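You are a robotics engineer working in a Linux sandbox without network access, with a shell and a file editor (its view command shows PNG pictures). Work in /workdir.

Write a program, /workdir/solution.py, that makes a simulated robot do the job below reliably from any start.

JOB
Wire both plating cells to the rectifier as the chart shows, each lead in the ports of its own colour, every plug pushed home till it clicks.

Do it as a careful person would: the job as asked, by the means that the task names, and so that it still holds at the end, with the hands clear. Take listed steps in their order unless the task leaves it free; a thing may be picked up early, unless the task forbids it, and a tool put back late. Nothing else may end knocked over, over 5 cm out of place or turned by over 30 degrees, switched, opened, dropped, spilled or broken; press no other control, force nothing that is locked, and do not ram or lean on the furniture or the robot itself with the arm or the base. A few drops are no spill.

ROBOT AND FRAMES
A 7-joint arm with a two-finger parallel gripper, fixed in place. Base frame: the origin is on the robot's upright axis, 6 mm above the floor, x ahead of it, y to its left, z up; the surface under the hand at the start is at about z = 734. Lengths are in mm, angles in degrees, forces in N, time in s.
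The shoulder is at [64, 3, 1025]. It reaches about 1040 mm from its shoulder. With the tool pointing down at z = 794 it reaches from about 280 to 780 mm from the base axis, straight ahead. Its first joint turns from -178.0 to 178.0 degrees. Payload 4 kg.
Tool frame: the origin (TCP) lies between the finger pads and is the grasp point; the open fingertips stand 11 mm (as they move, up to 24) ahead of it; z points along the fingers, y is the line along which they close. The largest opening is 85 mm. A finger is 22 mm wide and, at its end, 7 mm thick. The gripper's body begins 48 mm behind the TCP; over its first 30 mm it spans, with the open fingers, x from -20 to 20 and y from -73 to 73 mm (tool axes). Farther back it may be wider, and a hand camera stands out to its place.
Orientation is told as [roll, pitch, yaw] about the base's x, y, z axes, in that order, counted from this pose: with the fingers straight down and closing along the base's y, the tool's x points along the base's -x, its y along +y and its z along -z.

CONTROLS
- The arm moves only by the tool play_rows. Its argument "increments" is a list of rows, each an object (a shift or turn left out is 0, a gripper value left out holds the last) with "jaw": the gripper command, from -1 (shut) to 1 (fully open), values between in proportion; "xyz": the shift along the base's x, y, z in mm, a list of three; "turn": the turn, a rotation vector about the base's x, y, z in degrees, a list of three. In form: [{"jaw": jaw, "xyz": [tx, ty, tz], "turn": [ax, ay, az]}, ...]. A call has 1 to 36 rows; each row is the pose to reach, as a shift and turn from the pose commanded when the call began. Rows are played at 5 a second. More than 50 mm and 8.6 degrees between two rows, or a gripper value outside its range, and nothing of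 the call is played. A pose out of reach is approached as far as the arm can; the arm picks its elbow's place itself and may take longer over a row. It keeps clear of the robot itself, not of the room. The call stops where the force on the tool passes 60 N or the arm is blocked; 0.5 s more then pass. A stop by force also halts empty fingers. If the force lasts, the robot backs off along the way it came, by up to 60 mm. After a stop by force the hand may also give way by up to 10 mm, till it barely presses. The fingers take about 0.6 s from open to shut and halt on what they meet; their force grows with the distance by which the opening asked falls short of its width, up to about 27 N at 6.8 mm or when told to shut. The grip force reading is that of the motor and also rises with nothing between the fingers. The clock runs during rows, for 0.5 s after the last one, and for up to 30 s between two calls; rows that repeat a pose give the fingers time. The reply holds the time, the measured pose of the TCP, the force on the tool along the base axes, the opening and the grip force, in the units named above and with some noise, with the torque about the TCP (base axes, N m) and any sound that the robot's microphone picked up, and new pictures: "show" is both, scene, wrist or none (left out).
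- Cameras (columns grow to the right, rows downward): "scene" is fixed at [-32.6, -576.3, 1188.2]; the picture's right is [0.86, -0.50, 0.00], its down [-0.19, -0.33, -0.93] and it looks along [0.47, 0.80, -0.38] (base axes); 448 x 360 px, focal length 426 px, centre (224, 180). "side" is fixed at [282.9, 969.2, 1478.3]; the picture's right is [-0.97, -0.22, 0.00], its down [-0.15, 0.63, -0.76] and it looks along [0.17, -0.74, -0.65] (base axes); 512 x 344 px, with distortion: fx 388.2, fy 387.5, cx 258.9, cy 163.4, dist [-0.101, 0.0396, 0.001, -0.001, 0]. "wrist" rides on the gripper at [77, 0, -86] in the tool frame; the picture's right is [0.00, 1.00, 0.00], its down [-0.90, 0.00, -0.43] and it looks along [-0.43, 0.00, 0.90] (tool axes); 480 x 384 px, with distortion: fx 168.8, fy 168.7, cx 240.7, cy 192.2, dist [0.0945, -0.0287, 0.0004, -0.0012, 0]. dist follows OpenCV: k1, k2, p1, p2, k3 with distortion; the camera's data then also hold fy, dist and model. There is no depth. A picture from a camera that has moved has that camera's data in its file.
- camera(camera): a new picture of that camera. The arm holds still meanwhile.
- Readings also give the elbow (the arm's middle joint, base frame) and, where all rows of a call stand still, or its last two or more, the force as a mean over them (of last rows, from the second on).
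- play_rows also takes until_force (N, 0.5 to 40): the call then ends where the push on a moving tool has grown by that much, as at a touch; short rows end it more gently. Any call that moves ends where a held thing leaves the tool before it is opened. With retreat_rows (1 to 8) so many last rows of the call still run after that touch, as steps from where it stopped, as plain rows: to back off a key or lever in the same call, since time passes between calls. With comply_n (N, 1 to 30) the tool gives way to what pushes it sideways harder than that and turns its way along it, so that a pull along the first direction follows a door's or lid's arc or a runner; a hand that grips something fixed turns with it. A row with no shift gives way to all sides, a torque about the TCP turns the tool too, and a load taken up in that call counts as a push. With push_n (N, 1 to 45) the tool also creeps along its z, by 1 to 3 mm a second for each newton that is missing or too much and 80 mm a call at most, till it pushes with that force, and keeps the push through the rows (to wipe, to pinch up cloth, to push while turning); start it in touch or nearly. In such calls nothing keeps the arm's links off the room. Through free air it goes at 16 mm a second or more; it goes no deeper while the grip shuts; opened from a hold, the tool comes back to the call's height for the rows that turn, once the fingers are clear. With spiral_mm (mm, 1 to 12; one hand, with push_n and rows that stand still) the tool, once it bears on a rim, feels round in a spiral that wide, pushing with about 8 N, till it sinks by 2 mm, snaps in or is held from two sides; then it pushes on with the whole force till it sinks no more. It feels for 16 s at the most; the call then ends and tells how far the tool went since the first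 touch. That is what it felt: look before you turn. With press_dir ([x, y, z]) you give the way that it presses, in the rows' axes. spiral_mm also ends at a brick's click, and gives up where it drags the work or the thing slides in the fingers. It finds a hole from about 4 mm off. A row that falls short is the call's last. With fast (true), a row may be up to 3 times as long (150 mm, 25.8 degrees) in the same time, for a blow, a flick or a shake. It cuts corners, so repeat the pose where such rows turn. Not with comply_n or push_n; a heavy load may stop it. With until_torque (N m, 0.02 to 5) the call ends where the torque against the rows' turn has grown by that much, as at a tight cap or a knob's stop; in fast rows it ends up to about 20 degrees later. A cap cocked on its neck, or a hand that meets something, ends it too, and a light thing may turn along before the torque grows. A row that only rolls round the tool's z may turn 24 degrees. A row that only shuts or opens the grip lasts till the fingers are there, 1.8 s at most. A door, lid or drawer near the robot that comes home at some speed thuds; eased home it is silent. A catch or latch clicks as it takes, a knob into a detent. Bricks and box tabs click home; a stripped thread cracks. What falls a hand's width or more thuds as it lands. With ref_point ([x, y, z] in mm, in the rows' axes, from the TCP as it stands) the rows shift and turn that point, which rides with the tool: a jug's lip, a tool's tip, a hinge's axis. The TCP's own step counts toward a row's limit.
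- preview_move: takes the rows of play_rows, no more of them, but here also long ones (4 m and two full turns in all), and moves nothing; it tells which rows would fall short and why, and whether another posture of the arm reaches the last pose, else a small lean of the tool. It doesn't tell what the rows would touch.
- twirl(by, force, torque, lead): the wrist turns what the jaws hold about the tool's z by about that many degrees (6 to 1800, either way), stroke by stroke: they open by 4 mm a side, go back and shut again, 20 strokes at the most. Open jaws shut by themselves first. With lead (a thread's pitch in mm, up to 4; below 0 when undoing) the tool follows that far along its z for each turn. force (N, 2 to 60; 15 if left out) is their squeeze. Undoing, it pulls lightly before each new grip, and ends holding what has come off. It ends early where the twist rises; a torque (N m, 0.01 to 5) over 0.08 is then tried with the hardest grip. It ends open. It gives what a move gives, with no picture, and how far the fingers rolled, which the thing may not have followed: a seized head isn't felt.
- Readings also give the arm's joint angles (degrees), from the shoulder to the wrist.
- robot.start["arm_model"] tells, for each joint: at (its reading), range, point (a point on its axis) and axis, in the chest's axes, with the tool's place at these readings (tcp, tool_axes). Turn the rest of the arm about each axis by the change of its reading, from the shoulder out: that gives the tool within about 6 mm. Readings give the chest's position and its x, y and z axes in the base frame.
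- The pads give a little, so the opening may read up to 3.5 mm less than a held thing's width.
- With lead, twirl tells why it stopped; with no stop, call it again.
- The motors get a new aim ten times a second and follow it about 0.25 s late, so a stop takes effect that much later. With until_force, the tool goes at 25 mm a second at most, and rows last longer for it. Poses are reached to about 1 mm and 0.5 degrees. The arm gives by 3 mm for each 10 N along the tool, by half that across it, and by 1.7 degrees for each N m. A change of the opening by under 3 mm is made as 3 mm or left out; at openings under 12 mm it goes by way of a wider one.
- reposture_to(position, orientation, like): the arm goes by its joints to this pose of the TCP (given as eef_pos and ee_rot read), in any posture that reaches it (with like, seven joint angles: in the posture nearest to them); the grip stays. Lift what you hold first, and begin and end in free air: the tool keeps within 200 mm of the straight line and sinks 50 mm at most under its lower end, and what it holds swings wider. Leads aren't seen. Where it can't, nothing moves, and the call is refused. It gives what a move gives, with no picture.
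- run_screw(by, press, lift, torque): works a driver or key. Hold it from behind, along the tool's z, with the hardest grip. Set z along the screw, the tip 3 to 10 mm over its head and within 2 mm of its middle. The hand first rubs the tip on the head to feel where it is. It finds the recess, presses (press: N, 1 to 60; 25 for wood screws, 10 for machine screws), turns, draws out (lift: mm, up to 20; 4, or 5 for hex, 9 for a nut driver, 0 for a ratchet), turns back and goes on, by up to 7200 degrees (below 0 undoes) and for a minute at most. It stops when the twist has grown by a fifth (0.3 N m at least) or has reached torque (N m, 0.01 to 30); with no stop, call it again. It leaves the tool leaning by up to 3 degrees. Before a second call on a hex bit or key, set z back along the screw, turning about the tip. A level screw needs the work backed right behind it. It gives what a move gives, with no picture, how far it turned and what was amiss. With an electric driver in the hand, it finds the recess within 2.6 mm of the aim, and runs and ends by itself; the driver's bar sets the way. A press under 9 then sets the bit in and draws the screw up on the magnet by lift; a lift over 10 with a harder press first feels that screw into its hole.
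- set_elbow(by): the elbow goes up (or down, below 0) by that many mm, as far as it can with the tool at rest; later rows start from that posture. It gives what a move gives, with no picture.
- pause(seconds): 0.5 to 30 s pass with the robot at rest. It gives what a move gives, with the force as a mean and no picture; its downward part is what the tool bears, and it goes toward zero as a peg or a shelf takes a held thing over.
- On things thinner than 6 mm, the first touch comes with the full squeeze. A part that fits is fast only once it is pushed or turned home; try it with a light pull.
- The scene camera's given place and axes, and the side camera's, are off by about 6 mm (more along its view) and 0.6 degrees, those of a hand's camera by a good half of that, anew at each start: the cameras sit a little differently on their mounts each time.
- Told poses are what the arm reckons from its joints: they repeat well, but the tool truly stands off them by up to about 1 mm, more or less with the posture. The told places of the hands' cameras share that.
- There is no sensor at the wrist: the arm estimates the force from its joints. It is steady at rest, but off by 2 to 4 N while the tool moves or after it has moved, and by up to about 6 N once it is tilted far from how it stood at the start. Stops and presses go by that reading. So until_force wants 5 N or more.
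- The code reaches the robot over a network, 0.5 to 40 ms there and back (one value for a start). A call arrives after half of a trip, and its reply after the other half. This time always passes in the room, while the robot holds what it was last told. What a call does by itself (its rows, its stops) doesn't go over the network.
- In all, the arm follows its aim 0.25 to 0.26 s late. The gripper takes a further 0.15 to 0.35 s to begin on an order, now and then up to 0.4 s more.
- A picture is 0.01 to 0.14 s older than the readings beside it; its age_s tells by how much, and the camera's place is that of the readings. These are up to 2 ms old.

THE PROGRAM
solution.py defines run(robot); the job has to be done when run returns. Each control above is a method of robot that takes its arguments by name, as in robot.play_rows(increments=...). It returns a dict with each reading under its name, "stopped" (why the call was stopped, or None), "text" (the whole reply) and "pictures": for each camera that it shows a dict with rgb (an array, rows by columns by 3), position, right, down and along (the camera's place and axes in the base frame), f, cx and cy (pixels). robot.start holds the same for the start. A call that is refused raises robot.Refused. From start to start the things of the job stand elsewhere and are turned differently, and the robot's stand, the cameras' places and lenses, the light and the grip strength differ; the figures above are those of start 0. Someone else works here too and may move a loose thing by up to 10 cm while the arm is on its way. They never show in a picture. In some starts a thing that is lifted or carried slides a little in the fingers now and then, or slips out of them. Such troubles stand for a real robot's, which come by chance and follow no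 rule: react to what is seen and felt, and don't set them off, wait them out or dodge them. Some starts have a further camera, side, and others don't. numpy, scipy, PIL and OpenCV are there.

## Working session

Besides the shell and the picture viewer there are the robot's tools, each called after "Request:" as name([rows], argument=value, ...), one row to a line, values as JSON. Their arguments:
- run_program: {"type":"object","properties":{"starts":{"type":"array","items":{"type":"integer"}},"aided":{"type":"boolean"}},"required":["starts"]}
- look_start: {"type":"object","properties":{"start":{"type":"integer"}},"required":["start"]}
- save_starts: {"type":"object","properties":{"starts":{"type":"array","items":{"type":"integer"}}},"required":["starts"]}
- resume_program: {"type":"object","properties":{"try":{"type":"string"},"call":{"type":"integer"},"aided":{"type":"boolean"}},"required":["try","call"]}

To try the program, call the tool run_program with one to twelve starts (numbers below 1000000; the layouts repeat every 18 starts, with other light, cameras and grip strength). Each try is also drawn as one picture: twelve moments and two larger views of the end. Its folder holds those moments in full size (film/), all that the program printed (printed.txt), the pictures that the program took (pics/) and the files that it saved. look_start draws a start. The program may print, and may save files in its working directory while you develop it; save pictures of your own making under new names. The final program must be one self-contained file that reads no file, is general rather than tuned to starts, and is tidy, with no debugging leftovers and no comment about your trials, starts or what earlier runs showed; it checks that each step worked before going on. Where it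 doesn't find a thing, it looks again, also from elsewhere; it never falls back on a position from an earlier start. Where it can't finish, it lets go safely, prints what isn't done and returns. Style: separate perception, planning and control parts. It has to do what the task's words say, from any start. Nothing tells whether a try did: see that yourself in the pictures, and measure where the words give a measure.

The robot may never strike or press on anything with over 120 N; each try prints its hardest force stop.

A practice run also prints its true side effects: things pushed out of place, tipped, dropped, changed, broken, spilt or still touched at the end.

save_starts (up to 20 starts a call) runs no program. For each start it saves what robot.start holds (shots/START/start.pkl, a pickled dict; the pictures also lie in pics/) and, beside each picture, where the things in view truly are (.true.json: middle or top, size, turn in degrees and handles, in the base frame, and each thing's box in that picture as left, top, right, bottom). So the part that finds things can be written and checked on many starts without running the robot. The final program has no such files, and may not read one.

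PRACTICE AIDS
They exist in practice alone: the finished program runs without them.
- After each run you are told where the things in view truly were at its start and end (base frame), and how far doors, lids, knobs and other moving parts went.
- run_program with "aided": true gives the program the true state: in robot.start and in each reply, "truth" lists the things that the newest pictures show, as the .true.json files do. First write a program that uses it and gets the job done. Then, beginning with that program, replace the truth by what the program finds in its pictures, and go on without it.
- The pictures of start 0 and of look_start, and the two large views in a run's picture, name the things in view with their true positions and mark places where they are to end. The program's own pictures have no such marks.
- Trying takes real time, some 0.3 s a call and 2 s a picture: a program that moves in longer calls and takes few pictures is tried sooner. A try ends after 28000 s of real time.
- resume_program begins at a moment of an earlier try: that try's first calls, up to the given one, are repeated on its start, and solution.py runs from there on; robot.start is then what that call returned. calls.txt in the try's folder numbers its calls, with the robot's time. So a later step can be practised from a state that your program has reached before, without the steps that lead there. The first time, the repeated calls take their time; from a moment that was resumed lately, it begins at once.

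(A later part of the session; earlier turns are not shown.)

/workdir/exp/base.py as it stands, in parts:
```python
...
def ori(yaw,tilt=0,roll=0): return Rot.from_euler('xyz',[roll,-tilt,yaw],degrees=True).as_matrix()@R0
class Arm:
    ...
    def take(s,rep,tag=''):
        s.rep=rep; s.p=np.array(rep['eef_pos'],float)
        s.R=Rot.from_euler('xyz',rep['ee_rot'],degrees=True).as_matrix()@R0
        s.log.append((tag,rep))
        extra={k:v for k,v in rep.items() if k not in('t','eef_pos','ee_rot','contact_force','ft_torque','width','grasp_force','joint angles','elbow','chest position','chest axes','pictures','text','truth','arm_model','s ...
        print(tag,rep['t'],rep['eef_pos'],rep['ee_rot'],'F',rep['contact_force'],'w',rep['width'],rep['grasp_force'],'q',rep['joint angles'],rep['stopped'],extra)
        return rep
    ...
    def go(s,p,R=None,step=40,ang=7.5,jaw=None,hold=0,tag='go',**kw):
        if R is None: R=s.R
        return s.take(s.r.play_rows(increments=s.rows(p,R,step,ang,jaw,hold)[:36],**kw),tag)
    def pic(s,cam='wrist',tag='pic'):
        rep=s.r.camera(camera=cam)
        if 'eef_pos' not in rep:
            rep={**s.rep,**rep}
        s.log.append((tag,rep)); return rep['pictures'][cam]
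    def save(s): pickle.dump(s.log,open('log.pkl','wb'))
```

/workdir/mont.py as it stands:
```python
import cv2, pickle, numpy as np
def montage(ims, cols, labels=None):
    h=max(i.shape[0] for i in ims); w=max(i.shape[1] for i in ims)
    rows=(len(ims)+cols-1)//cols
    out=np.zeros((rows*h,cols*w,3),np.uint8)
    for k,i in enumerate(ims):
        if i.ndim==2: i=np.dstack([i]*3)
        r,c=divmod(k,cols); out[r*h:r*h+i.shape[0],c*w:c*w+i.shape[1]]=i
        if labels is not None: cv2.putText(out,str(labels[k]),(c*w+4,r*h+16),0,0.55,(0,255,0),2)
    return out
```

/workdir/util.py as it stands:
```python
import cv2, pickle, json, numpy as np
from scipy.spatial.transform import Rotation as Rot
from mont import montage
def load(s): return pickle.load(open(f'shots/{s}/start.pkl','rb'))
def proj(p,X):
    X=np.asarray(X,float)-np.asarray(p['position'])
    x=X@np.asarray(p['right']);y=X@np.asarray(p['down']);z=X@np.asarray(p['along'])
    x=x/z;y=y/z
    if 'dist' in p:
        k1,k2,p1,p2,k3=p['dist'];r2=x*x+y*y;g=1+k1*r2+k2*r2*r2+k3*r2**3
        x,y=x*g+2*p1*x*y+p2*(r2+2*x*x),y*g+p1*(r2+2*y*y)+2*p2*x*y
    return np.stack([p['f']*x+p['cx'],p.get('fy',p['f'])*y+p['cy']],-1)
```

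View /workdir/runs/002_start0/film.png

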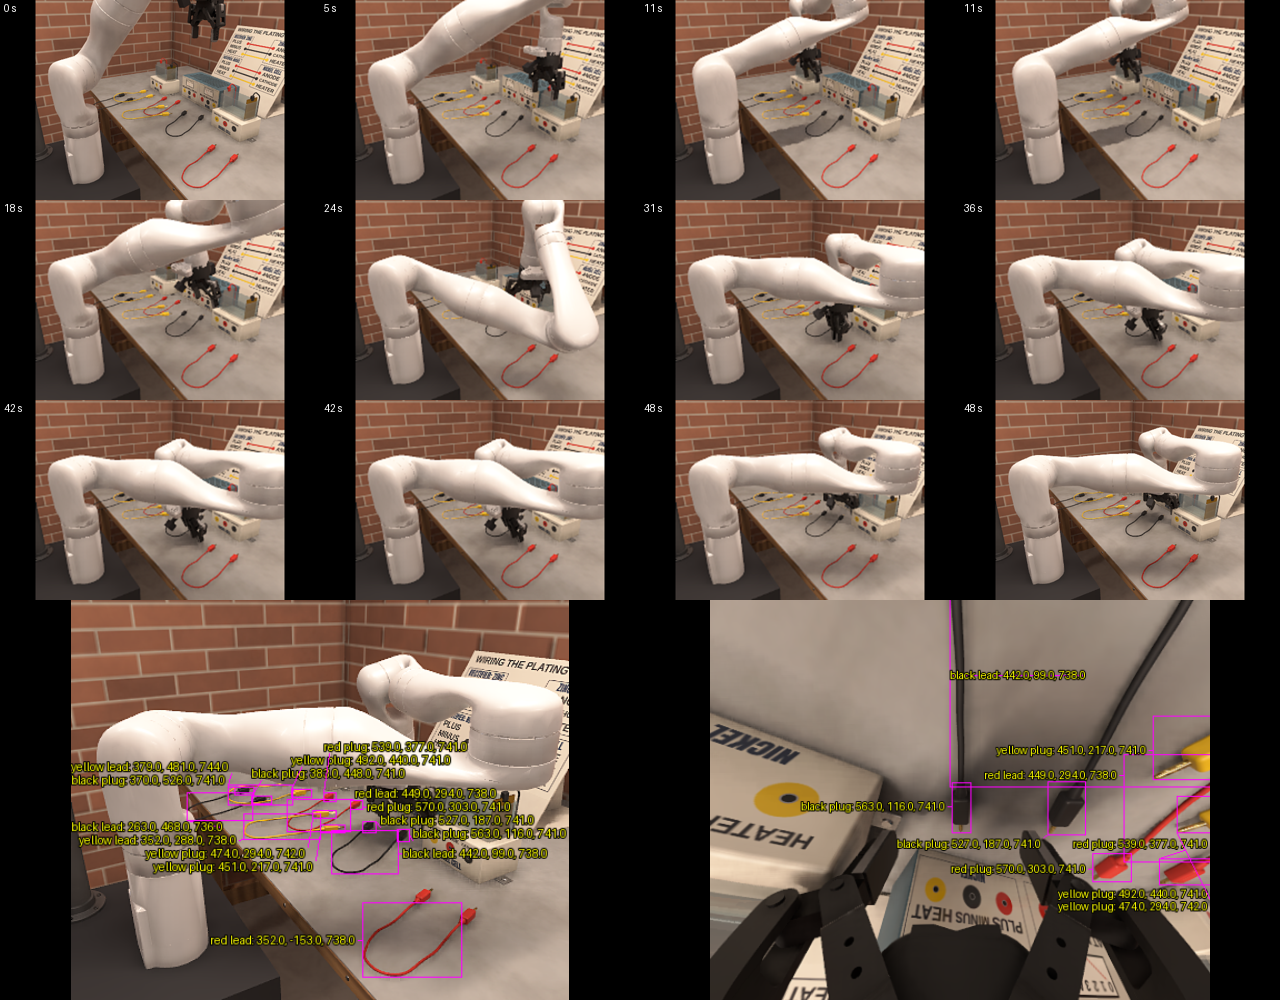

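```bash
cd /workdir && python3 -c "
from util import *
L=pickle.load(open('runs/002_start0/log.pkl','rb'))
P=[r['pictures']['wrist'] for t,r in L if t=='pic']
print(len(P))
for i,p in enumerate(P): print(i,p['position'],p['along'])
idx=[0,2,4,5]
cv2.imwrite('v/a.png',montage([cv2.resize(P[i]['rgb'][...,::-1],None,fx=2,fy=2,interpolation=cv2.INTER_CUBIC)[:560] for i in idx],2,idx))
idx=[1,9,10,15]
cv2.imwrite('v/b.png',montage([cv2.resize(P[i]['rgb'][...,::-1],None,fx=2,fy=2,interpolation=cv2.INTER_CUBIC)[:560] for i in idx],2,idx))
"
```

```text
17
0 [394.1 -20.7 875.5] [ 0.7712 -0.0009 -0.6366]
1 [438.3 -20.8 853.9] [ 0.714  -0.0034 -0.7001]
2 [463.6 -21.6 985.5] [ 0.4291  0.0029 -0.9033]
3 [394.3 209.3 876.4] [ 0.768  -0.0039 -0.6405]
4 [438.6 208.4 853.9] [ 0.7135 -0.0025 -0.7006]
5 [462.3 208.6 985.9] [ 0.4338  0.0022 -0.901 ]
6 [436.2 292.7 947. ] [ 5.687e-01  2.000e-04 -8.225e-01]
7 [436.2 293.6 945.6] [ 5.720e-01  8.000e-04 -8.202e-01]
8 [436.1 293.7 945.5] [ 5.717e-01  6.000e-04 -8.204e-01]
9 [518.9 209.6 853.8] [ 0.7163 -0.0074 -0.6977]
10 [362.5 -10.7 876.3] [ 0.4294 -0.0027 -0.9031]
11 [363.7 -10.2 844.7] [ 0.4295 -0.0067 -0.903 ]
12 [338.7 -11.2 815.5] [ 0.7135 -0.0011 -0.7007]
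13 [338.  -10.8 814.6] [ 0.7134 -0.0009 -0.7007]
14 [475.6  74.1 903.1] [ 0.4215  0.1538 -0.8937]
15 [474.4  73.1 897.7] [ 0.412   0.1312 -0.9018]
16 [471.2  66.7 835.3] [ 0.6311  0.3181 -0.7075]
```

View /workdir/v/a.png

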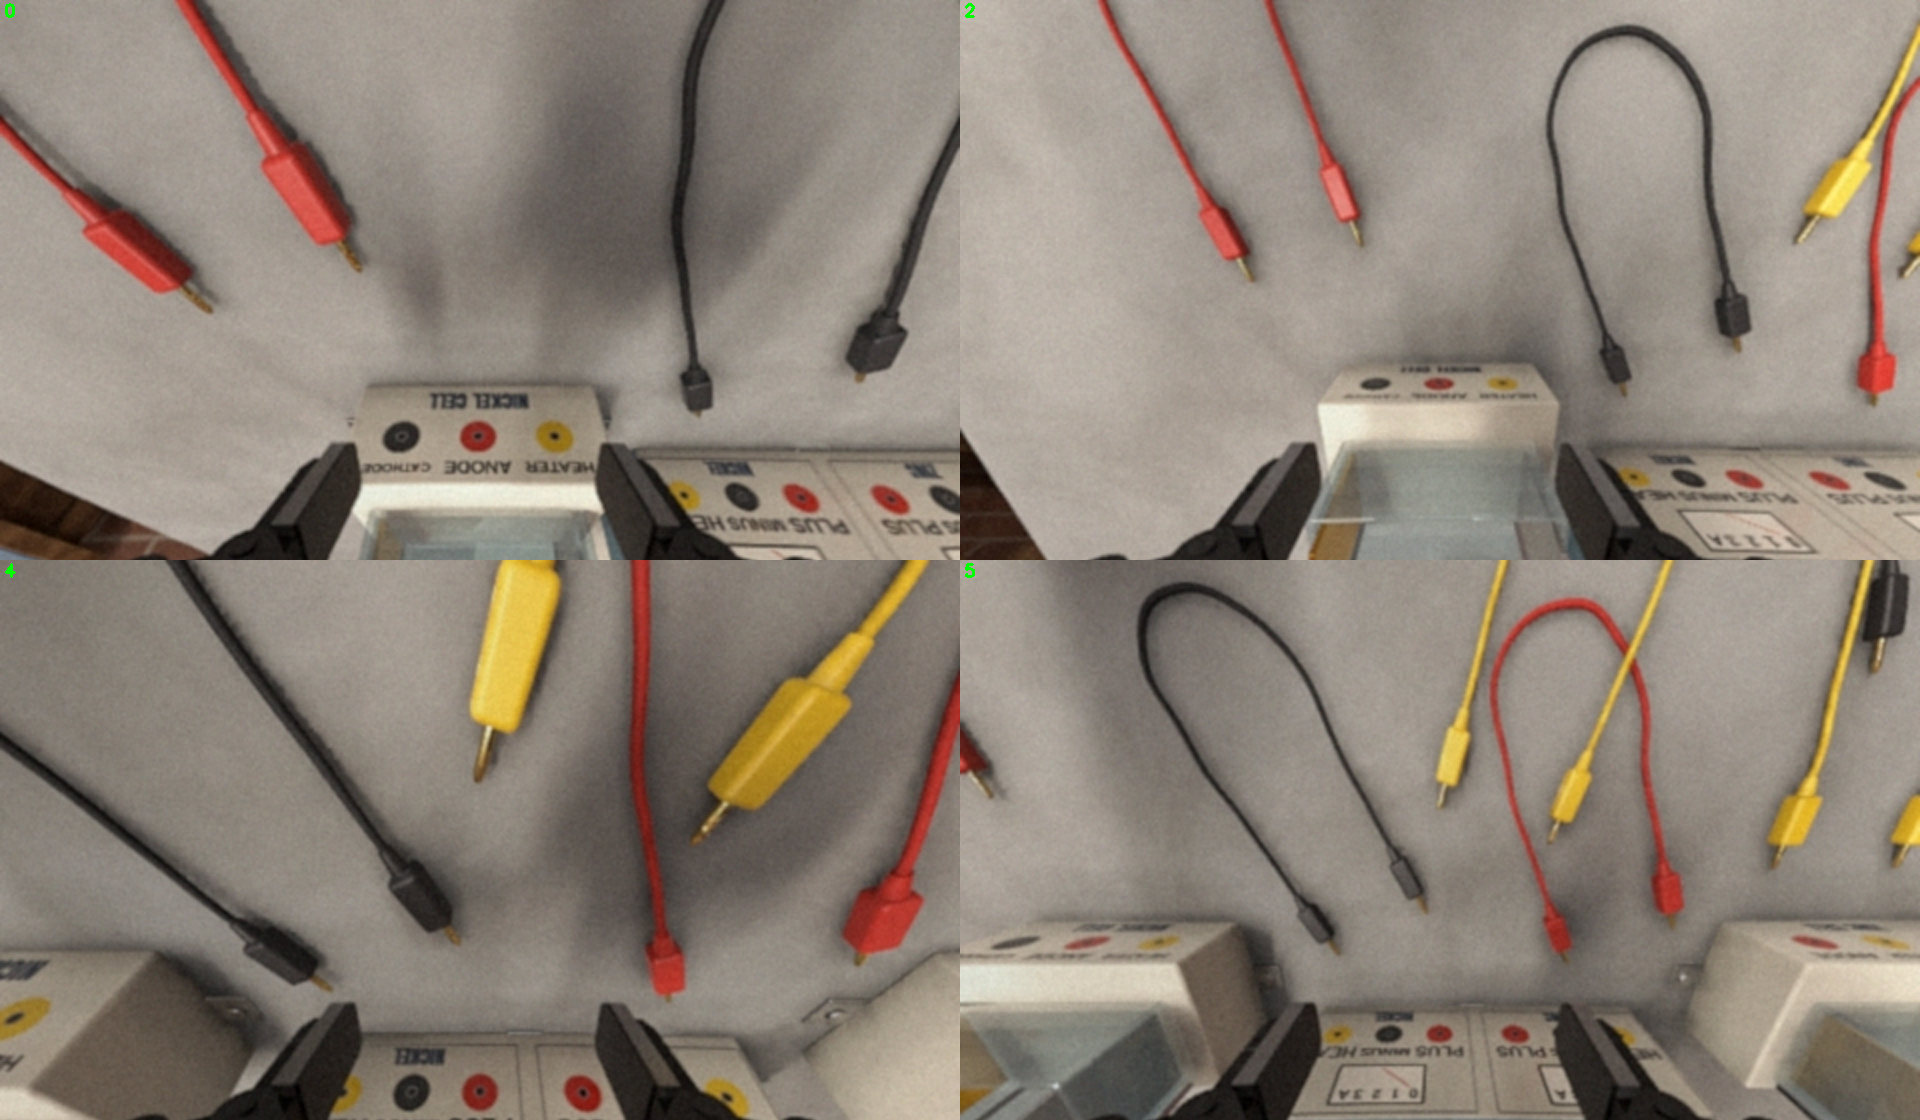

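View /workdir/v/b.png

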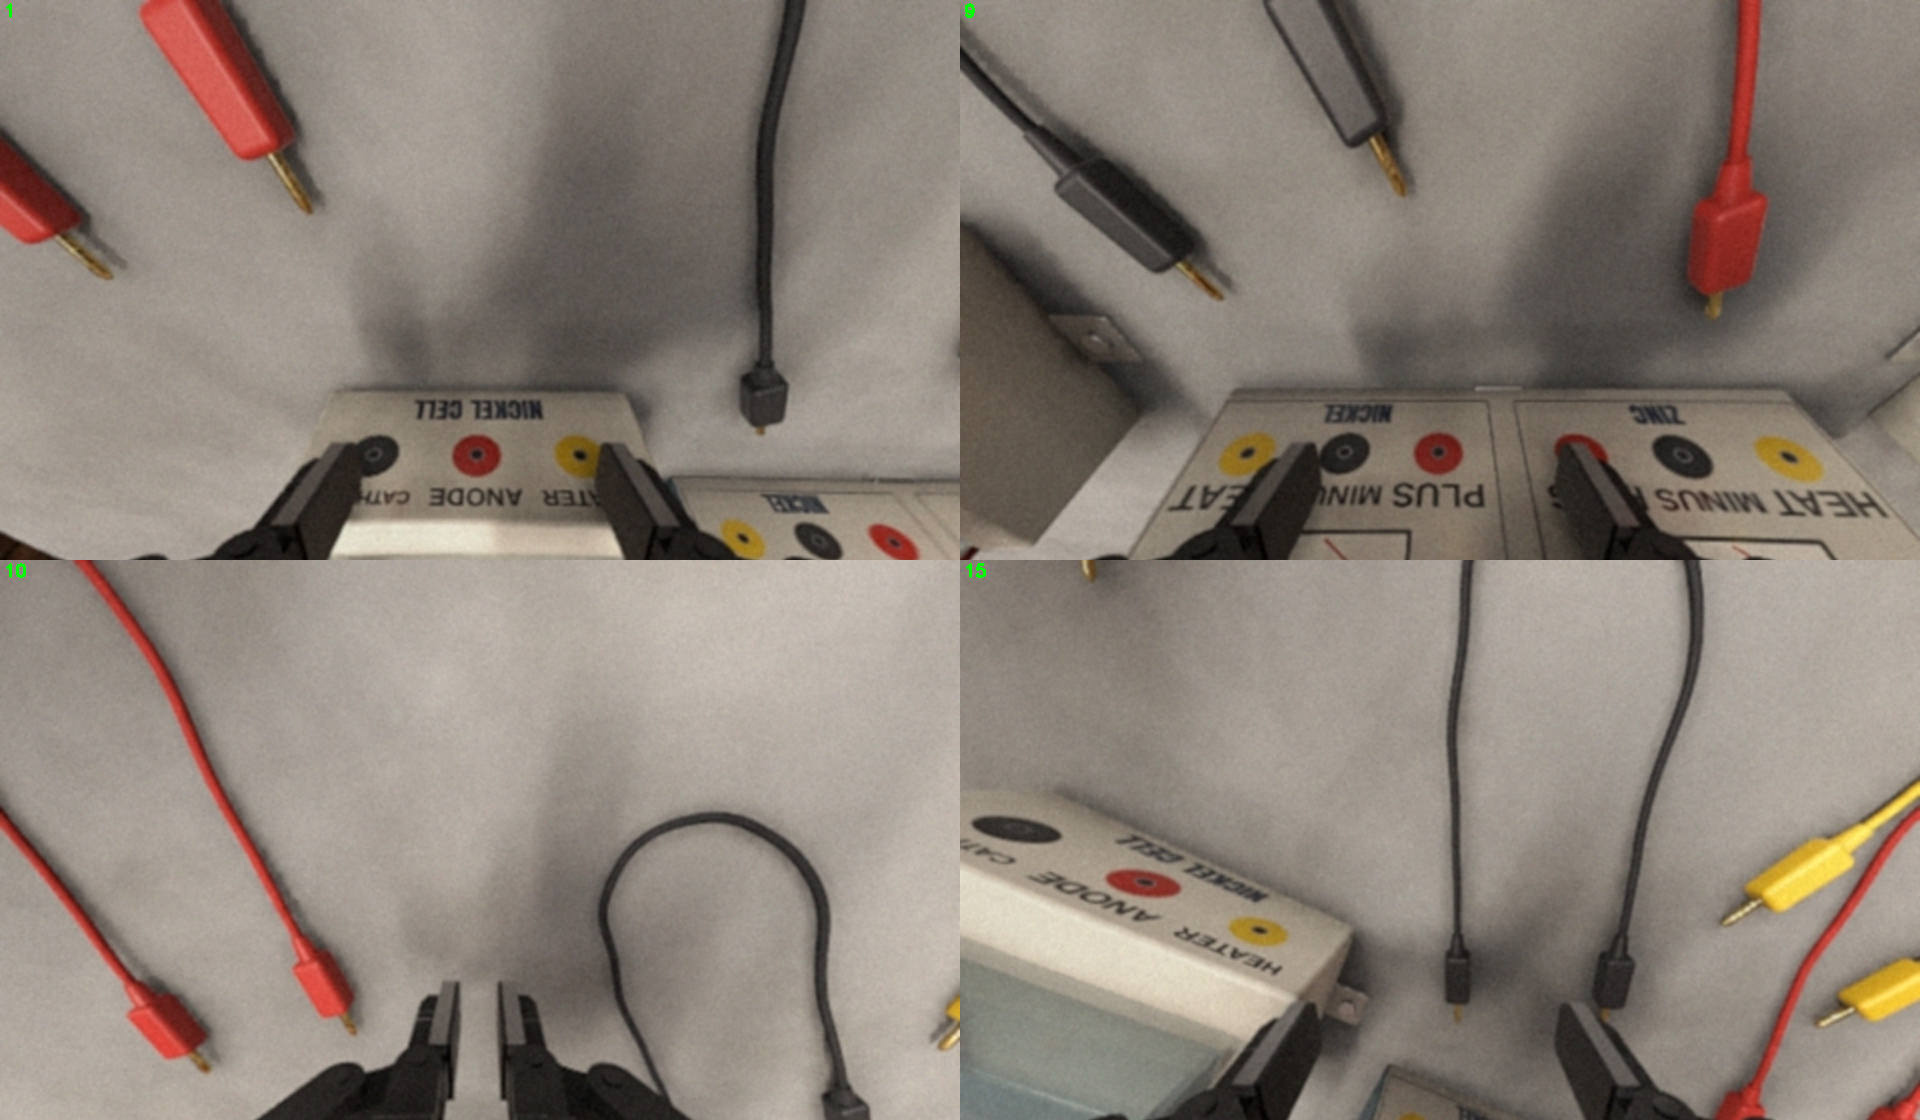

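```bash
cd /workdir && cat >> util.py <<'E'
def ray(p,uv):
    uv=np.atleast_2d(np.asarray(uv,float))
    K=np.array([[p['f'],0,p['cx']],[0,p.get('fy',p['f']),p['cy']],[0,0,1]])
    n=cv2.undistortPointsIter(uv[:,None],K,np.asarray(p.get('dist',np.zeros(5)),float),None,None,(3,50,1e-9))[:,0]
    d=n[:,:1]*np.asarray(p['right'])+n[:,1:]*np.asarray(p['down'])+np.asarray(p['along'])
    return (d/np.linalg.norm(d,axis=1,keepdims=True)).squeeze()
def tri(obs):
    A=np.zeros((3,3));b=np.zeros(3)
    for p,uv in obs:
        d=ray(p,uv);M=np.eye(3)-np.outer(d,d);A+=M;b+=M@np.asarray(p['position'])
    X=np.linalg.solve(A,b)
    return X,[float(np.linalg.norm(proj(p,X)-uv).round(1)) for p,uv in obs]
def hit(p,uv,ax,val):
    d=ray(p,uv);o=np.asarray(p['position']);return o+d*(val-o[ax])/d[ax]
np.set_printoptions(precision=2,suppress=True,linewidth=160)
E
python3 -c "
from util import *
L=pickle.load(open('runs/002_start0/log.pkl','rb'))
P=[r['pictures']['wrist'] for t,r in L if t=='pic']
def T(n,*o): print(n,*tri([(P[i],np.array([u,v])/2) for i,u,v in o]))
T('Nk',(0,401,436),(2,415,383),(1,373,454))
T('Nr',(0,477,436),(2,478,383),(1,476,455),(15,185,322),(5,127,383))
T('Ny',(0,554,436),(2,542,382),(1,579,455),(15,298,371),(5,200,383))
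T('Ry',(9,287,453),(5,376,473),(0,683,495),(1,742,539))
T('Rk',(9,384,452),(5,428,473),(0,741,497),(4,411,531))
T('Rr',(9,478,452),(5,479,473),(0,799,498),(4,479,531))
T('Rr2',(5,555,473),(0,891,500),(4,582,532))
def H(n,i,u,v,ax,val): print(n,hit(P[i],np.array([u,v])/2,ax,val))
H('cell foot',0,367,386,2,734);H('cell foot',0,592,386,2,734);H('cell top',2,358,404,0,574);H('cell top',2,598,403,0,574)
H('rect foot',9,275,390,2,734);H('rect foot',9,824,392,2,734)
H('Rk2',9,722,457,0,664);H('Ry2',9,829,458,0,664)
H('Zr',5,855,382,0,574);H('Zy',5,926,382,0,574)
T('tank top l',(2,352,521),(5,95,524)); T('tank top r',(2,607,521),(5,95,524))
H('tank foot',2,378,442,2,804);H('tank foot',2,577,442,2,804)
s=load(0)['pictures']
def S(n,a,b): print(n,*tri([(s['scene'],np.array(a)/3),(s['side'],np.array(b)/3)]))
S('rect top fl',(793,409),(510,548));S('rect top fr',(995,491),(621,358));S('rect top bl',(893,390),(374,528))
S('cell foot fr',(1108,765),(755,340)); S('wire top',(1068,453),(650,273));S('wire top',(1195,500),(680,222));S('chart top l',(1089,137),(0,260)); S('chart foot r',(1236,640),(560,400))
"
```

```text
Nk [562.72 -66.92 773.92] [0.3, 0.2, 0.6]
Nr [563.15 -22.99 772.65] [1.4, 0.4, 1.4, 4.6, 0.6]
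Ny [563.16  21.18 772.69] [1.4, 0.1, 1.1, 2.7, 1.0]
Ry [642.49 126.62 774.43] [2.0, 0.9, 1.0, 0.9]
Rk [642.27 166.85 774.52] [1.2, 0.5, 1.4, 0.5]
Rr [642.7  206.69 774.47] [1.1, 0.5, 1.3, 0.4]
Rr2 [641.31 266.22 775.83] [0.5, 1.1, 1.0]
cell foot [566.69 -95.69 734.  ]
cell foot [567.6  51.8 734. ]
cell top [ 574.   -103.96  782.99]
cell top [574.    57.81 783.15]
rect foot [645.79 104.45 734.  ]
rect foot [647.3  375.35 734.  ]
Rk2 [664.   323.49 761.04]
Ry2 [664.   371.02 760.61]
Zr [574.   479.91 751.22]
Zy [574.   528.86 751.44]
tank top l [ 722.41 -144.68  741.  ] [0.7, 0.8]
tank top r [589.06  36.91 867.26] [1.3, 1.5]
tank foot [590.24 -87.11 804.  ]
tank foot [591.07  40.3  804.  ]
rect top fl [642.18 365.23 848.55] [1.7, 2.0]
rect top fr [640.56  95.65 851.7 ] [2.0, 1.6]
rect top bl [761.88 366.91 848.52] [2.1, 2.5]
cell foot fr [ 558.12 -110.81  748.87] [0.6, 0.3]
wire top [631.48  20.87 904.58] [2.3, 1.6]
wire top [632.32 -86.27 904.5 ] [2.0, 1.2]
chart top l [1008.28  379.01 1075.11] [1.6, 2.1]
chart foot r [776.9  -18.82 722.33] [12.1, 8.2]
```

```bash
cd /workdir && sed -i "s/'arm_model','stopped')/'arm_model','stopped') and not k.startswith(('joints allow','stopped in'))/; s/rep\['stopped'\],extra/(rep['stopped'] or '')[:60],extra/" exp/base.py && cat > exp/e2.py <<'E'
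def run(robot):
    a=Arm(robot); TZ=734.5
    def hd(y): return np.array([np.cos(np.radians(y)),np.sin(np.radians(y)),0])
    def plugs(col):
        a.pic(); return [t for t in a.log[-1][1]['truth'] if t['name']==col+' plug']
    def pick(t):
        print(t)
        yaw=t['yaw']+90; c=np.array(t['centre']); p=c-18*hd(yaw); p[2]=TZ+27.8
        a.go(p+[0,0,50],ori(yaw,20),jaw=30,hold=1,tag='above'); a.pic()
        a.go(p,ori(yaw,20),step=15,hold=1,tag='down'); a.pic()
        a.go(p,ori(yaw,20),jaw=0,hold=3,tag='shut'); a.pic()
        a.go(p+[0,0,45],ori(yaw,20),step=15,tag='lift'); a.pic()
    def front(port,gap): return np.array([port[0]-46-gap,port[1],TZ+40+20.8])
    try:
        a.take(robot.reposture_to(position=[480,0,950],orientation=[0,0,0],like=[-40,40,-80,90,-130,-80,-40]),'repost')
        a.go([480,-110,860],ori(0,0))
        t=max([t for t in plugs('red') if t['centre'][1]<0],key=lambda t:t['centre'][1]); pick(t)
        port=[643,206.7]
        a.go(front(port,80)+[0,0,10],ori(0,20),step=25,tag='carry'); a.pic(); a.pic('side')
        a.go(front(port,25),ori(0,20),step=25,hold=1,tag='near'); a.pic()
        for dy,dz in [(0,5),(4,0),(3,0),(2,0),(1,0),(0,0),(-1,0),(-2,0),(-3,0),(-4,0),(0,3),(0,2),(0,1),(0,-1),(0,-2),(0,-3),(0,-4)]:
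            o=np.array([0,dy,dz])
            a.go(front(port,5)+o,ori(0,20),step=10,hold=1,tag='pre')
            a.go(front(port,-7)+o,ori(0,20),step=1.5,until_force=6,tag=f'probe {dy} {dz}')
        a.go(front(port,5),ori(0,20),step=10,hold=1,tag='pre'); a.pic()
        for g in range(-2,-26,-2):
            r=a.go(front(port,g),ori(0,20),step=2,hold=1,tag=f'in {g}')
        a.pic(); a.pic('side'); a.pic('scene')
        a.go(a.p,jaw=28,hold=3,tag='open'); a.pic()
        a.go(a.p+[-15,0,60],tag='up'); print(plugs('red'))
        a.go([540,60,900],ori(0,0)); print(plugs('red')); a.pic('side')
    finally: a.save()
E
cat exp/base.py exp/e2.py > solution.py
```

```text
(no output)
```

Request:
run_program(starts=[0], aided=true)

```text
start 0: the program crashed; ended at 24 s after 3 calls; force stops 0; side effects: none; picture: runs/003_start0/film.png
truly, at the start (base frame, mm): black lead middle [263.0, 468.0, 736.0]; black plug middle [370.0, 526.0, 741.0], turned -80.0 degrees; black plug middle [383.0, 448.0, 741.0], turned -80.0 degrees; yellow lead middle [379.0, 481.0, 744.0]; yellow plug middle [492.0, 520.0, 741.0], turned -90.0 degrees; yellow plug middle [492.0, 440.0, 741.0], turned -90.0 degrees; red lead middle [449.0, 294.0, 738.0]; red plug middle [539.0, 377.0, 741.0], turned -67.0 degrees; red plug middle [570.0, 303.0, 741.0], turned -67.0 degrees; yellow lead middle [352.0, 288.0, 738.0]; yellow plug middle [474.0, 294.0, 742.0], turned -106.0 degrees; yellow plug middle [451.0, 217.0, 741.0], turned -106.0 degrees; black lead middle [442.0, 99.0, 738.0]; black plug middle [527.0, 187.0, 741.0], turned -63.0 degrees; black plug middle [563.0, 116.0, 741.0], turned -63.0 degrees; red lead middle [352.0, -153.0, 738.0]
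truly, at the end (base frame, mm): black lead middle [263.0, 468.0, 736.0]; black plug middle [370.0, 526.0, 741.0], turned -80.0 degrees; black plug middle [383.0, 448.0, 741.0], turned -80.0 degrees; yellow lead middle [379.0, 481.0, 744.0]; yellow plug middle [492.0, 520.0, 741.0], turned -90.0 degrees; yellow plug middle [492.0, 440.0, 741.0], turned -90.0 degrees; red lead middle [449.0, 294.0, 738.0]; red plug middle [539.0, 377.0, 741.0], turned -67.0 degrees; red plug middle [570.0, 303.0, 741.0], turned -67.0 degrees; yellow lead middle [352.0, 288.0, 738.0]; yellow plug middle [474.0, 294.0, 742.0], turned -106.0 degrees; yellow plug middle [451.0, 217.0, 741.0], turned -106.0 degrees; black lead middle [442.0, 99.0, 738.0]; black plug middle [527.0, 187.0, 741.0], turned -63.0 degrees; black plug middle [563.0, 116.0, 741.0], turned -63.0 degrees; red lead middle [352.0, -153.0, 738.0]
start 0.0 [459.8, 9.5, 1092.6] [0.0, 0.0, 0.0] F [0.0, 0.0, 0.0] w 85.1 0.0 q [128.0, -39.5, 82.1, 85.9, 39.6, 98.1, 138.5]  {}
repost 22.6 [479.8, -0.0, 949.6] [0.1, 0.2, 0.1] F [0.8, 0.1, 0.9] w 85.1 0.1 q [-44.4, 43.1, -76.6, 98.0, -136.7, -75.1, -41.2]  {}
go 24.1 [479.7, -109.8, 860.1] [-0.1, 0.0, 0.2] F [0.6, 1.3, 1.4] w 85.1 0.1 q [-55.2, 52.3, -71.2, 103.3, -125.5, -67.2, -34.1]  {}
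Traceback (most recent call last):
  File "solution.py", line 47, in run
    t=max([t for t in plugs('red') if t['centre'][1]<0],key=lambda t:t['centre'][1]); pick(t)
ValueError: max() iterable argument is empty
```

```bash
cd /workdir && python3 - <<'E'
s=open('exp/e2.py').read()
s=s.replace("t=max([t for t in plugs('red') if t['centre'][1]<0],key=lambda t:t['centre'][1]); pick(t)","pick(dict(yaw=17.3-90,centre=[449.8,-80.3,741.]))")
open('exp/e2.py','w').write(s)
E
cat exp/base.py exp/e2.py > solution.py
```

```text
(no output)
```

Request:
run_program(starts=[0], aided=true)

```text
start 0: the program ran to its end; ended at 113 s after 73 calls; force stops 0; side effects: none; picture: runs/004_start0/film.png
truly, at the start (base frame, mm): black lead middle [263.0, 468.0, 736.0]; black plug middle [370.0, 526.0, 741.0], turned -80.0 degrees; black plug middle [383.0, 448.0, 741.0], turned -80.0 degrees; yellow lead middle [379.0, 481.0, 744.0]; yellow plug middle [492.0, 520.0, 741.0], turned -90.0 degrees; yellow plug middle [492.0, 440.0, 741.0], turned -90.0 degrees; red lead middle [449.0, 294.0, 738.0]; red plug middle [539.0, 377.0, 741.0], turned -67.0 degrees; red plug middle [570.0, 303.0, 741.0], turned -67.0 degrees; yellow lead middle [352.0, 288.0, 738.0]; yellow plug middle [474.0, 294.0, 742.0], turned -106.0 degrees; yellow plug middle [451.0, 217.0, 741.0], turned -106.0 degrees; black lead middle [442.0, 99.0, 738.0]; black plug middle [527.0, 187.0, 741.0], turned -63.0 degrees; black plug middle [563.0, 116.0, 741.0], turned -63.0 degrees; red lead middle [352.0, -153.0, 738.0]
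truly, at the end (base frame, mm): black lead middle [263.0, 468.0, 736.0]; black plug middle [370.0, 526.0, 741.0], turned -80.0 degrees; black plug middle [383.0, 448.0, 741.0], turned -80.0 degrees; yellow lead middle [379.0, 481.0, 744.0]; yellow plug middle [492.0, 520.0, 741.0], turned -90.0 degrees; yellow plug middle [492.0, 440.0, 741.0], turned -90.0 degrees; red lead middle [449.0, 294.0, 738.0]; red plug middle [539.0, 377.0, 741.0], turned -67.0 degrees; red plug middle [570.0, 303.0, 741.0], turned -67.0 degrees; yellow lead middle [352.0, 288.0, 738.0]; yellow plug middle [474.0, 294.0, 742.0], turned -106.0 degrees; yellow plug middle [451.0, 217.0, 741.0], turned -106.0 degrees; black lead middle [442.0, 99.0, 738.0]; black plug middle [527.0, 187.0, 741.0], turned -63.0 degrees; black plug middle [563.0, 116.0, 741.0], turned -63.0 degrees; red lead middle [463.0, 139.0, 739.0]
-56.3, 96.8, -100.0, -53.5, -84.1]  {}
in -10 90.4 [599.0, 207.7, 790.7] [0.6, -18.0, -1.3] F [-29.3, -3.5, -3.8] w 14.1 26.6 q [-6.4, 59.0, -56.1, 95.9, -101.9, -53.5, -83.3]  {}
in -12 92.9 [599.4, 207.8, 790.5] [0.8, -17.9, -1.6] F [-0.5, -0.1, 0.8] w 14.1 27.1 q [-6.4, 59.0, -56.1, 95.8, -102.3, -53.4, -83.3] stopped in row 7: the arm was blocked; the commanded pose is {'stops so far': 1}
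in -14 95.0 [599.3, 207.0, 790.3] [-0.1, -18.3, 0.2] F [-19.1, -3.1, 0.0] w 14.1 27.4 q [-6.1, 58.8, -55.7, 96.0, -101.8, -53.4, -82.2]  {'stops so far': 1}
in -16 97.3 [599.4, 207.9, 791.0] [0.3, -17.8, -0.9] F [-29.5, -4.0, -0.6] w 14.1 27.3 q [-5.9, 58.6, -55.2, 95.4, -103.1, -53.2, -82.2]  {'stops so far': 1}
in -18 100.4 [601.3, 208.4, 790.2] [1.0, -17.6, -2.1] F [0.8, -0.5, 1.9] w 14.1 27.0 q [-6.0, 58.6, -55.0, 95.1, -103.7, -52.7, -82.6] stopped in row 10: the arm was blocked; the commanded pose i {'stops so far': 2}
in -20 102.9 [601.4, 207.5, 790.4] [-0.3, -17.6, 0.3] F [-25.8, -3.5, 2.0] w 14.1 26.8 q [-5.5, 58.6, -54.6, 94.8, -103.8, -53.1, -80.3]  {'stops so far': 2}
in -22 105.7 [606.1, 208.2, 788.0] [0.8, -17.8, -1.8] F [-30.9, -4.0, -1.1] w 14.1 26.9 q [-5.3, 58.5, -53.5, 94.3, -104.3, -51.7, -81.6]  {'stops so far': 2}
in -24 108.7 [607.6, 209.7, 789.1] [1.2, -17.1, -2.4] F [1.4, 1.1, 3.3] w 14.1 26.7 q [-5.0, 58.2, -52.9, 93.4, -106.2, -51.4, -80.5] stopped in row 10: the arm was blocked; the commanded pose i {'stops so far': 3}
open 110.5 [607.7, 208.5, 787.9] [1.2, -17.1, -2.4] F [1.5, 0.6, 0.7] w 28.0 0.1 q [-5.1, 58.3, -52.8, 93.5, -106.1, -51.2, -80.4]  {'mean force': [1.61, 0.8, 1.45], 'stops so far': 3}
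up 111.5 [592.4, 208.6, 848.6] [1.2, -17.2, -2.4] F [1.1, -1.1, 0.2] w 28.0 0.1 q [-7.0, 51.9, -57.0, 94.1, -112.9, -55.2, -76.5]  {'stops so far': 3}
[{'name': 'red plug', 'centre': [539.0, 377.0, 741.0], 'size': [14.0, 14.0, 56.0], 'yaw': -67.0, 'tilt': 90, 'foot_top_z': [734.0, 748.0]}, {'name': 'red plug', 'centre': [570.0, 303.0, 741.0], 'size': [14.0, 14.0, 56.0], 'yaw': -67.0, 'tilt': 90, 'foot_top_z': [734.0, 748.0]}]
go 113.3 [540.3, 60.3, 900.3] [0.0, 0.2, 0.1] F [1.2, 1.4, 0.9] w 28.0 0.1 q [-28.9, 51.0, -68.5, 90.0, -131.2, -73.7, -47.0]  {'stops so far': 3}
[{'name': 'red plug', 'centre': [539.0, 377.0, 741.0], 'size': [14.0, 14.0, 56.0], 'yaw': -67.0, 'tilt': 90, 'foot_top_z': [734.0, 748.0]}, {'name': 'red plug', 'centre': [570.0, 303.0, 741.0], 'size': [14.0, 14.0, 56.0], 'yaw': -67.0, 'tilt': 90, 'foot_top_z': [734.0, 748.0]}]
```

```bash
cd /workdir; sed -e 's/ q \[[^]]*\]//' runs/004_start0/printed.txt | grep -v '^pre' | cut -c1-170
```

```text
start 0.0 [459.8, 9.5, 1092.6] [0.0, 0.0, 0.0] F [0.0, 0.0, 0.0] w 85.1 0.0  {}
repost 22.6 [480.2, -0.0, 950.4] [-0.1, -0.2, 0.2] F [1.5, -1.2, 1.2] w 85.1 0.1  {}
go 24.0 [479.6, -110.0, 859.3] [0.2, 0.2, -0.2] F [0.5, 1.1, 1.3] w 85.1 0.1  {}
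{'yaw': -72.7, 'centre': [449.8, -80.3, 741.0]}
above 25.6 [432.3, -85.7, 812.6] [-0.1, -20.0, 17.3] F [0.6, 0.2, 1.5] w 30.4 0.0  {}
down 27.1 [433.4, -85.0, 762.5] [-0.1, -20.0, 17.3] F [1.4, 0.5, 2.3] w 30.4 0.2  {}
shut 28.5 [432.1, -87.0, 762.3] [-0.1, -20.0, 17.3] F [1.0, 0.7, 2.5] w 14.1 26.9  {'mean force': [1.2, 0.59, 2.33]}
lift 29.9 [432.7, -84.6, 806.9] [0.0, -20.0, 17.3] F [2.7, -1.0, 1.1] w 14.1 26.6  {}
carry 33.0 [517.0, 206.4, 805.4] [0.0, -20.2, 0.1] F [2.1, -0.1, 1.4] w 14.1 26.7  {}
near 34.5 [572.8, 206.6, 795.2] [0.4, -19.9, 0.1] F [1.4, 0.5, 3.4] w 14.1 27.2  {}
probe 0 5 37.3 [595.0, 207.0, 800.5] [-0.4, -20.1, -0.2] F [-0.4, 0.3, 1.9] w 14.1 26.9 stopped in row 6: the force on the tool changed by as much a {}
probe 4 0 40.5 [600.3, 209.9, 795.4] [-0.2, -20.2, 0.1] F [2.5, -0.3, 1.1] w 14.1 26.8 stopped in row 8: the force on the tool changed by as much a {}
probe 3 0 43.9 [600.2, 209.8, 795.7] [0.1, -19.8, -0.1] F [2.3, -1.1, 0.9] w 14.1 26.7 stopped in row 9: the force on the tool changed by as much a {}
probe 2 0 47.1 [600.1, 209.5, 795.6] [0.2, -19.9, 0.1] F [1.3, -0.1, 1.5] w 14.1 27.0 stopped in row 8: the force on the tool changed by as much a {}
probe 1 0 49.9 [595.1, 207.6, 795.0] [-0.2, -20.1, 0.1] F [2.5, 0.6, 0.0] w 14.1 26.6 stopped in row 6: the force on the tool changed by as much a {}
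probe 0 0 52.6 [595.1, 207.0, 794.9] [0.2, -19.8, 0.0] F [3.2, -0.3, 0.8] w 14.1 26.6 stopped in row 6: the force on the tool changed by as much a {}
probe -1 0 55.3 [595.0, 206.2, 795.0] [-0.2, -20.0, 0.3] F [1.4, 0.0, 1.1] w 14.1 26.5 stopped in row 6: the force on the tool changed by as much a {}
probe -2 0 57.8 [595.0, 204.4, 795.7] [0.2, -20.0, -0.5] F [1.0, 0.7, 0.6] w 14.1 26.3 stopped in row 5: the force on the tool changed by as much a {}
probe -3 0 60.4 [594.8, 203.8, 794.6] [-0.1, -20.1, 0.2] F [1.9, -0.1, 0.9] w 14.1 26.6 stopped in row 6: the force on the tool changed by as much a {}
probe -4 0 63.0 [595.2, 203.2, 795.5] [-0.1, -19.9, 0.3] F [2.1, 1.5, 1.0] w 14.1 26.8 stopped in row 5: the force on the tool changed by as much a {}
probe 0 3 65.7 [595.1, 206.5, 798.2] [0.3, -20.1, -0.3] F [0.3, 0.8, 1.9] w 14.1 26.7 stopped in row 6: the force on the tool changed by as much a {}
probe 0 2 68.2 [594.9, 207.0, 796.8] [-0.4, -20.0, 0.3] F [1.9, 0.0, 2.5] w 14.1 26.9 stopped in row 5: the force on the tool changed by as much a {}
probe 0 1 70.9 [595.1, 207.0, 795.5] [0.0, -19.9, 0.0] F [1.5, -0.4, 1.3] w 14.1 27.1 stopped in row 6: the force on the tool changed by as much a {}
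probe 0 -1 73.5 [595.1, 206.8, 794.3] [0.0, -19.9, 0.0] F [0.2, -0.7, 0.4] w 14.1 26.9 stopped in row 6: the force on the tool changed by as much a {}
probe 0 -2 76.2 [595.2, 207.2, 793.1] [0.1, -20.0, 0.0] F [1.4, -0.3, 1.0] w 14.1 27.2 stopped in row 6: the force on the tool changed by as much a {}
probe 0 -3 78.9 [594.9, 206.2, 792.0] [0.0, -19.8, 0.1] F [1.0, -0.6, 1.6] w 14.1 26.5 stopped in row 6: the force on the tool changed by as much a {}
probe 0 -4 81.6 [595.0, 206.9, 790.6] [0.1, -20.0, 0.1] F [2.2, 0.0, 1.2] w 14.1 26.5 stopped in row 6: the force on the tool changed by as much a {}
in -2 84.1 [595.1, 206.6, 795.2] [-0.2, -19.9, -0.2] F [-4.7, -0.9, 3.6] w 14.1 26.9  {}
in -4 85.4 [595.3, 206.8, 795.4] [-0.3, -19.5, -0.2] F [-16.6, -3.1, 6.9] w 14.1 26.6  {}
in -6 87.0 [596.7, 206.9, 792.2] [0.0, -19.0, 0.2] F [-26.6, -5.1, 5.1] w 14.1 27.1  {}
in -8 88.7 [598.9, 207.2, 789.9] [0.2, -19.0, -0.2] F [-30.3, -4.5, 1.1] w 14.1 26.3  {}
in -10 90.4 [599.0, 207.7, 790.7] [0.6, -18.0, -1.3] F [-29.3, -3.5, -3.8] w 14.1 26.6  {}
in -12 92.9 [599.4, 207.8, 790.5] [0.8, -17.9, -1.6] F [-0.5, -0.1, 0.8] w 14.1 27.1 stopped in row 7: the arm was blocked; the commanded pose is {'stops so far': 1}
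in -14 95.0 [599.3, 207.0, 790.3] [-0.1, -18.3, 0.2] F [-19.1, -3.1, 0.0] w 14.1 27.4  {'stops so far': 1}
in -16 97.3 [599.4, 207.9, 791.0] [0.3, -17.8, -0.9] F [-29.5, -4.0, -0.6] w 14.1 27.3  {'stops so far': 1}
in -18 100.4 [601.3, 208.4, 790.2] [1.0, -17.6, -2.1] F [0.8, -0.5, 1.9] w 14.1 27.0 stopped in row 10: the arm was blocked; the commanded pose i {'stops so far': 2}
in -20 102.9 [601.4, 207.5, 790.4] [-0.3, -17.6, 0.3] F [-25.8, -3.5, 2.0] w 14.1 26.8  {'stops so far': 2}
in -22 105.7 [606.1, 208.2, 788.0] [0.8, -17.8, -1.8] F [-30.9, -4.0, -1.1] w 14.1 26.9  {'stops so far': 2}
in -24 108.7 [607.6, 209.7, 789.1] [1.2, -17.1, -2.4] F [1.4, 1.1, 3.3] w 14.1 26.7 stopped in row 10: the arm was blocked; the commanded pose i {'stops so far': 3}
open 110.5 [607.7, 208.5, 787.9] [1.2, -17.1, -2.4] F [1.5, 0.6, 0.7] w 28.0 0.1  {'mean force': [1.61, 0.8, 1.45], 'stops so far': 3}
up 111.5 [592.4, 208.6, 848.6] [1.2, -17.2, -2.4] F [1.1, -1.1, 0.2] w 28.0 0.1  {'stops so far': 3}
[{'name': 'red plug', 'centre': [539.0, 377.0, 741.0], 'size': [14.0, 14.0, 56.0], 'yaw': -67.0, 'tilt': 90, 'foot_top_z': [734.0, 748.0]}, {'name': 'red plug', 'centre':
go 113.3 [540.3, 60.3, 900.3] [0.0, 0.2, 0.1] F [1.2, 1.4, 0.9] w 28.0 0.1  {'stops so far': 3}
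[{'name': 'red plug', 'centre': [539.0, 377.0, 741.0], 'size': [14.0, 14.0, 56.0], 'yaw': -67.0, 'tilt': 90, 'foot_top_z': [734.0, 748.0]}, {'name': 'red plug', 'centre':
```

```bash
cd /workdir && python3 -c "
from util import *
L=pickle.load(open('runs/004_start0/log.pkl','rb'))
P=[list(r['pictures'].values())[0] for t,r in L if t=='pic']
print(len(P),[list(r['pictures'])[0] for t,r in L if t=='pic'])
idx=[1,2,4,6,7,8]
A=[cv2.resize(P[i]['rgb'][150:260,170:310,::-1],None,fx=4,fy=4,interpolation=cv2.INTER_CUBIC) for i in idx]
A+=[cv2.resize(P[i]['rgb'][60:280,110:390,::-1],None,fx=2,fy=2,interpolation=cv2.INTER_CUBIC) for i in (5,14)]+[P[13]['rgb'][...,::-1]]
cv2.imwrite('v/a.png',montage(A,3,idx+[5,14,13]))
"
```

```text
15 ['wrist', 'wrist', 'wrist', 'wrist', 'wrist', 'side', 'wrist', 'wrist', 'wrist', 'side', 'scene', 'wrist', 'wrist', 'wrist', 'side']
```

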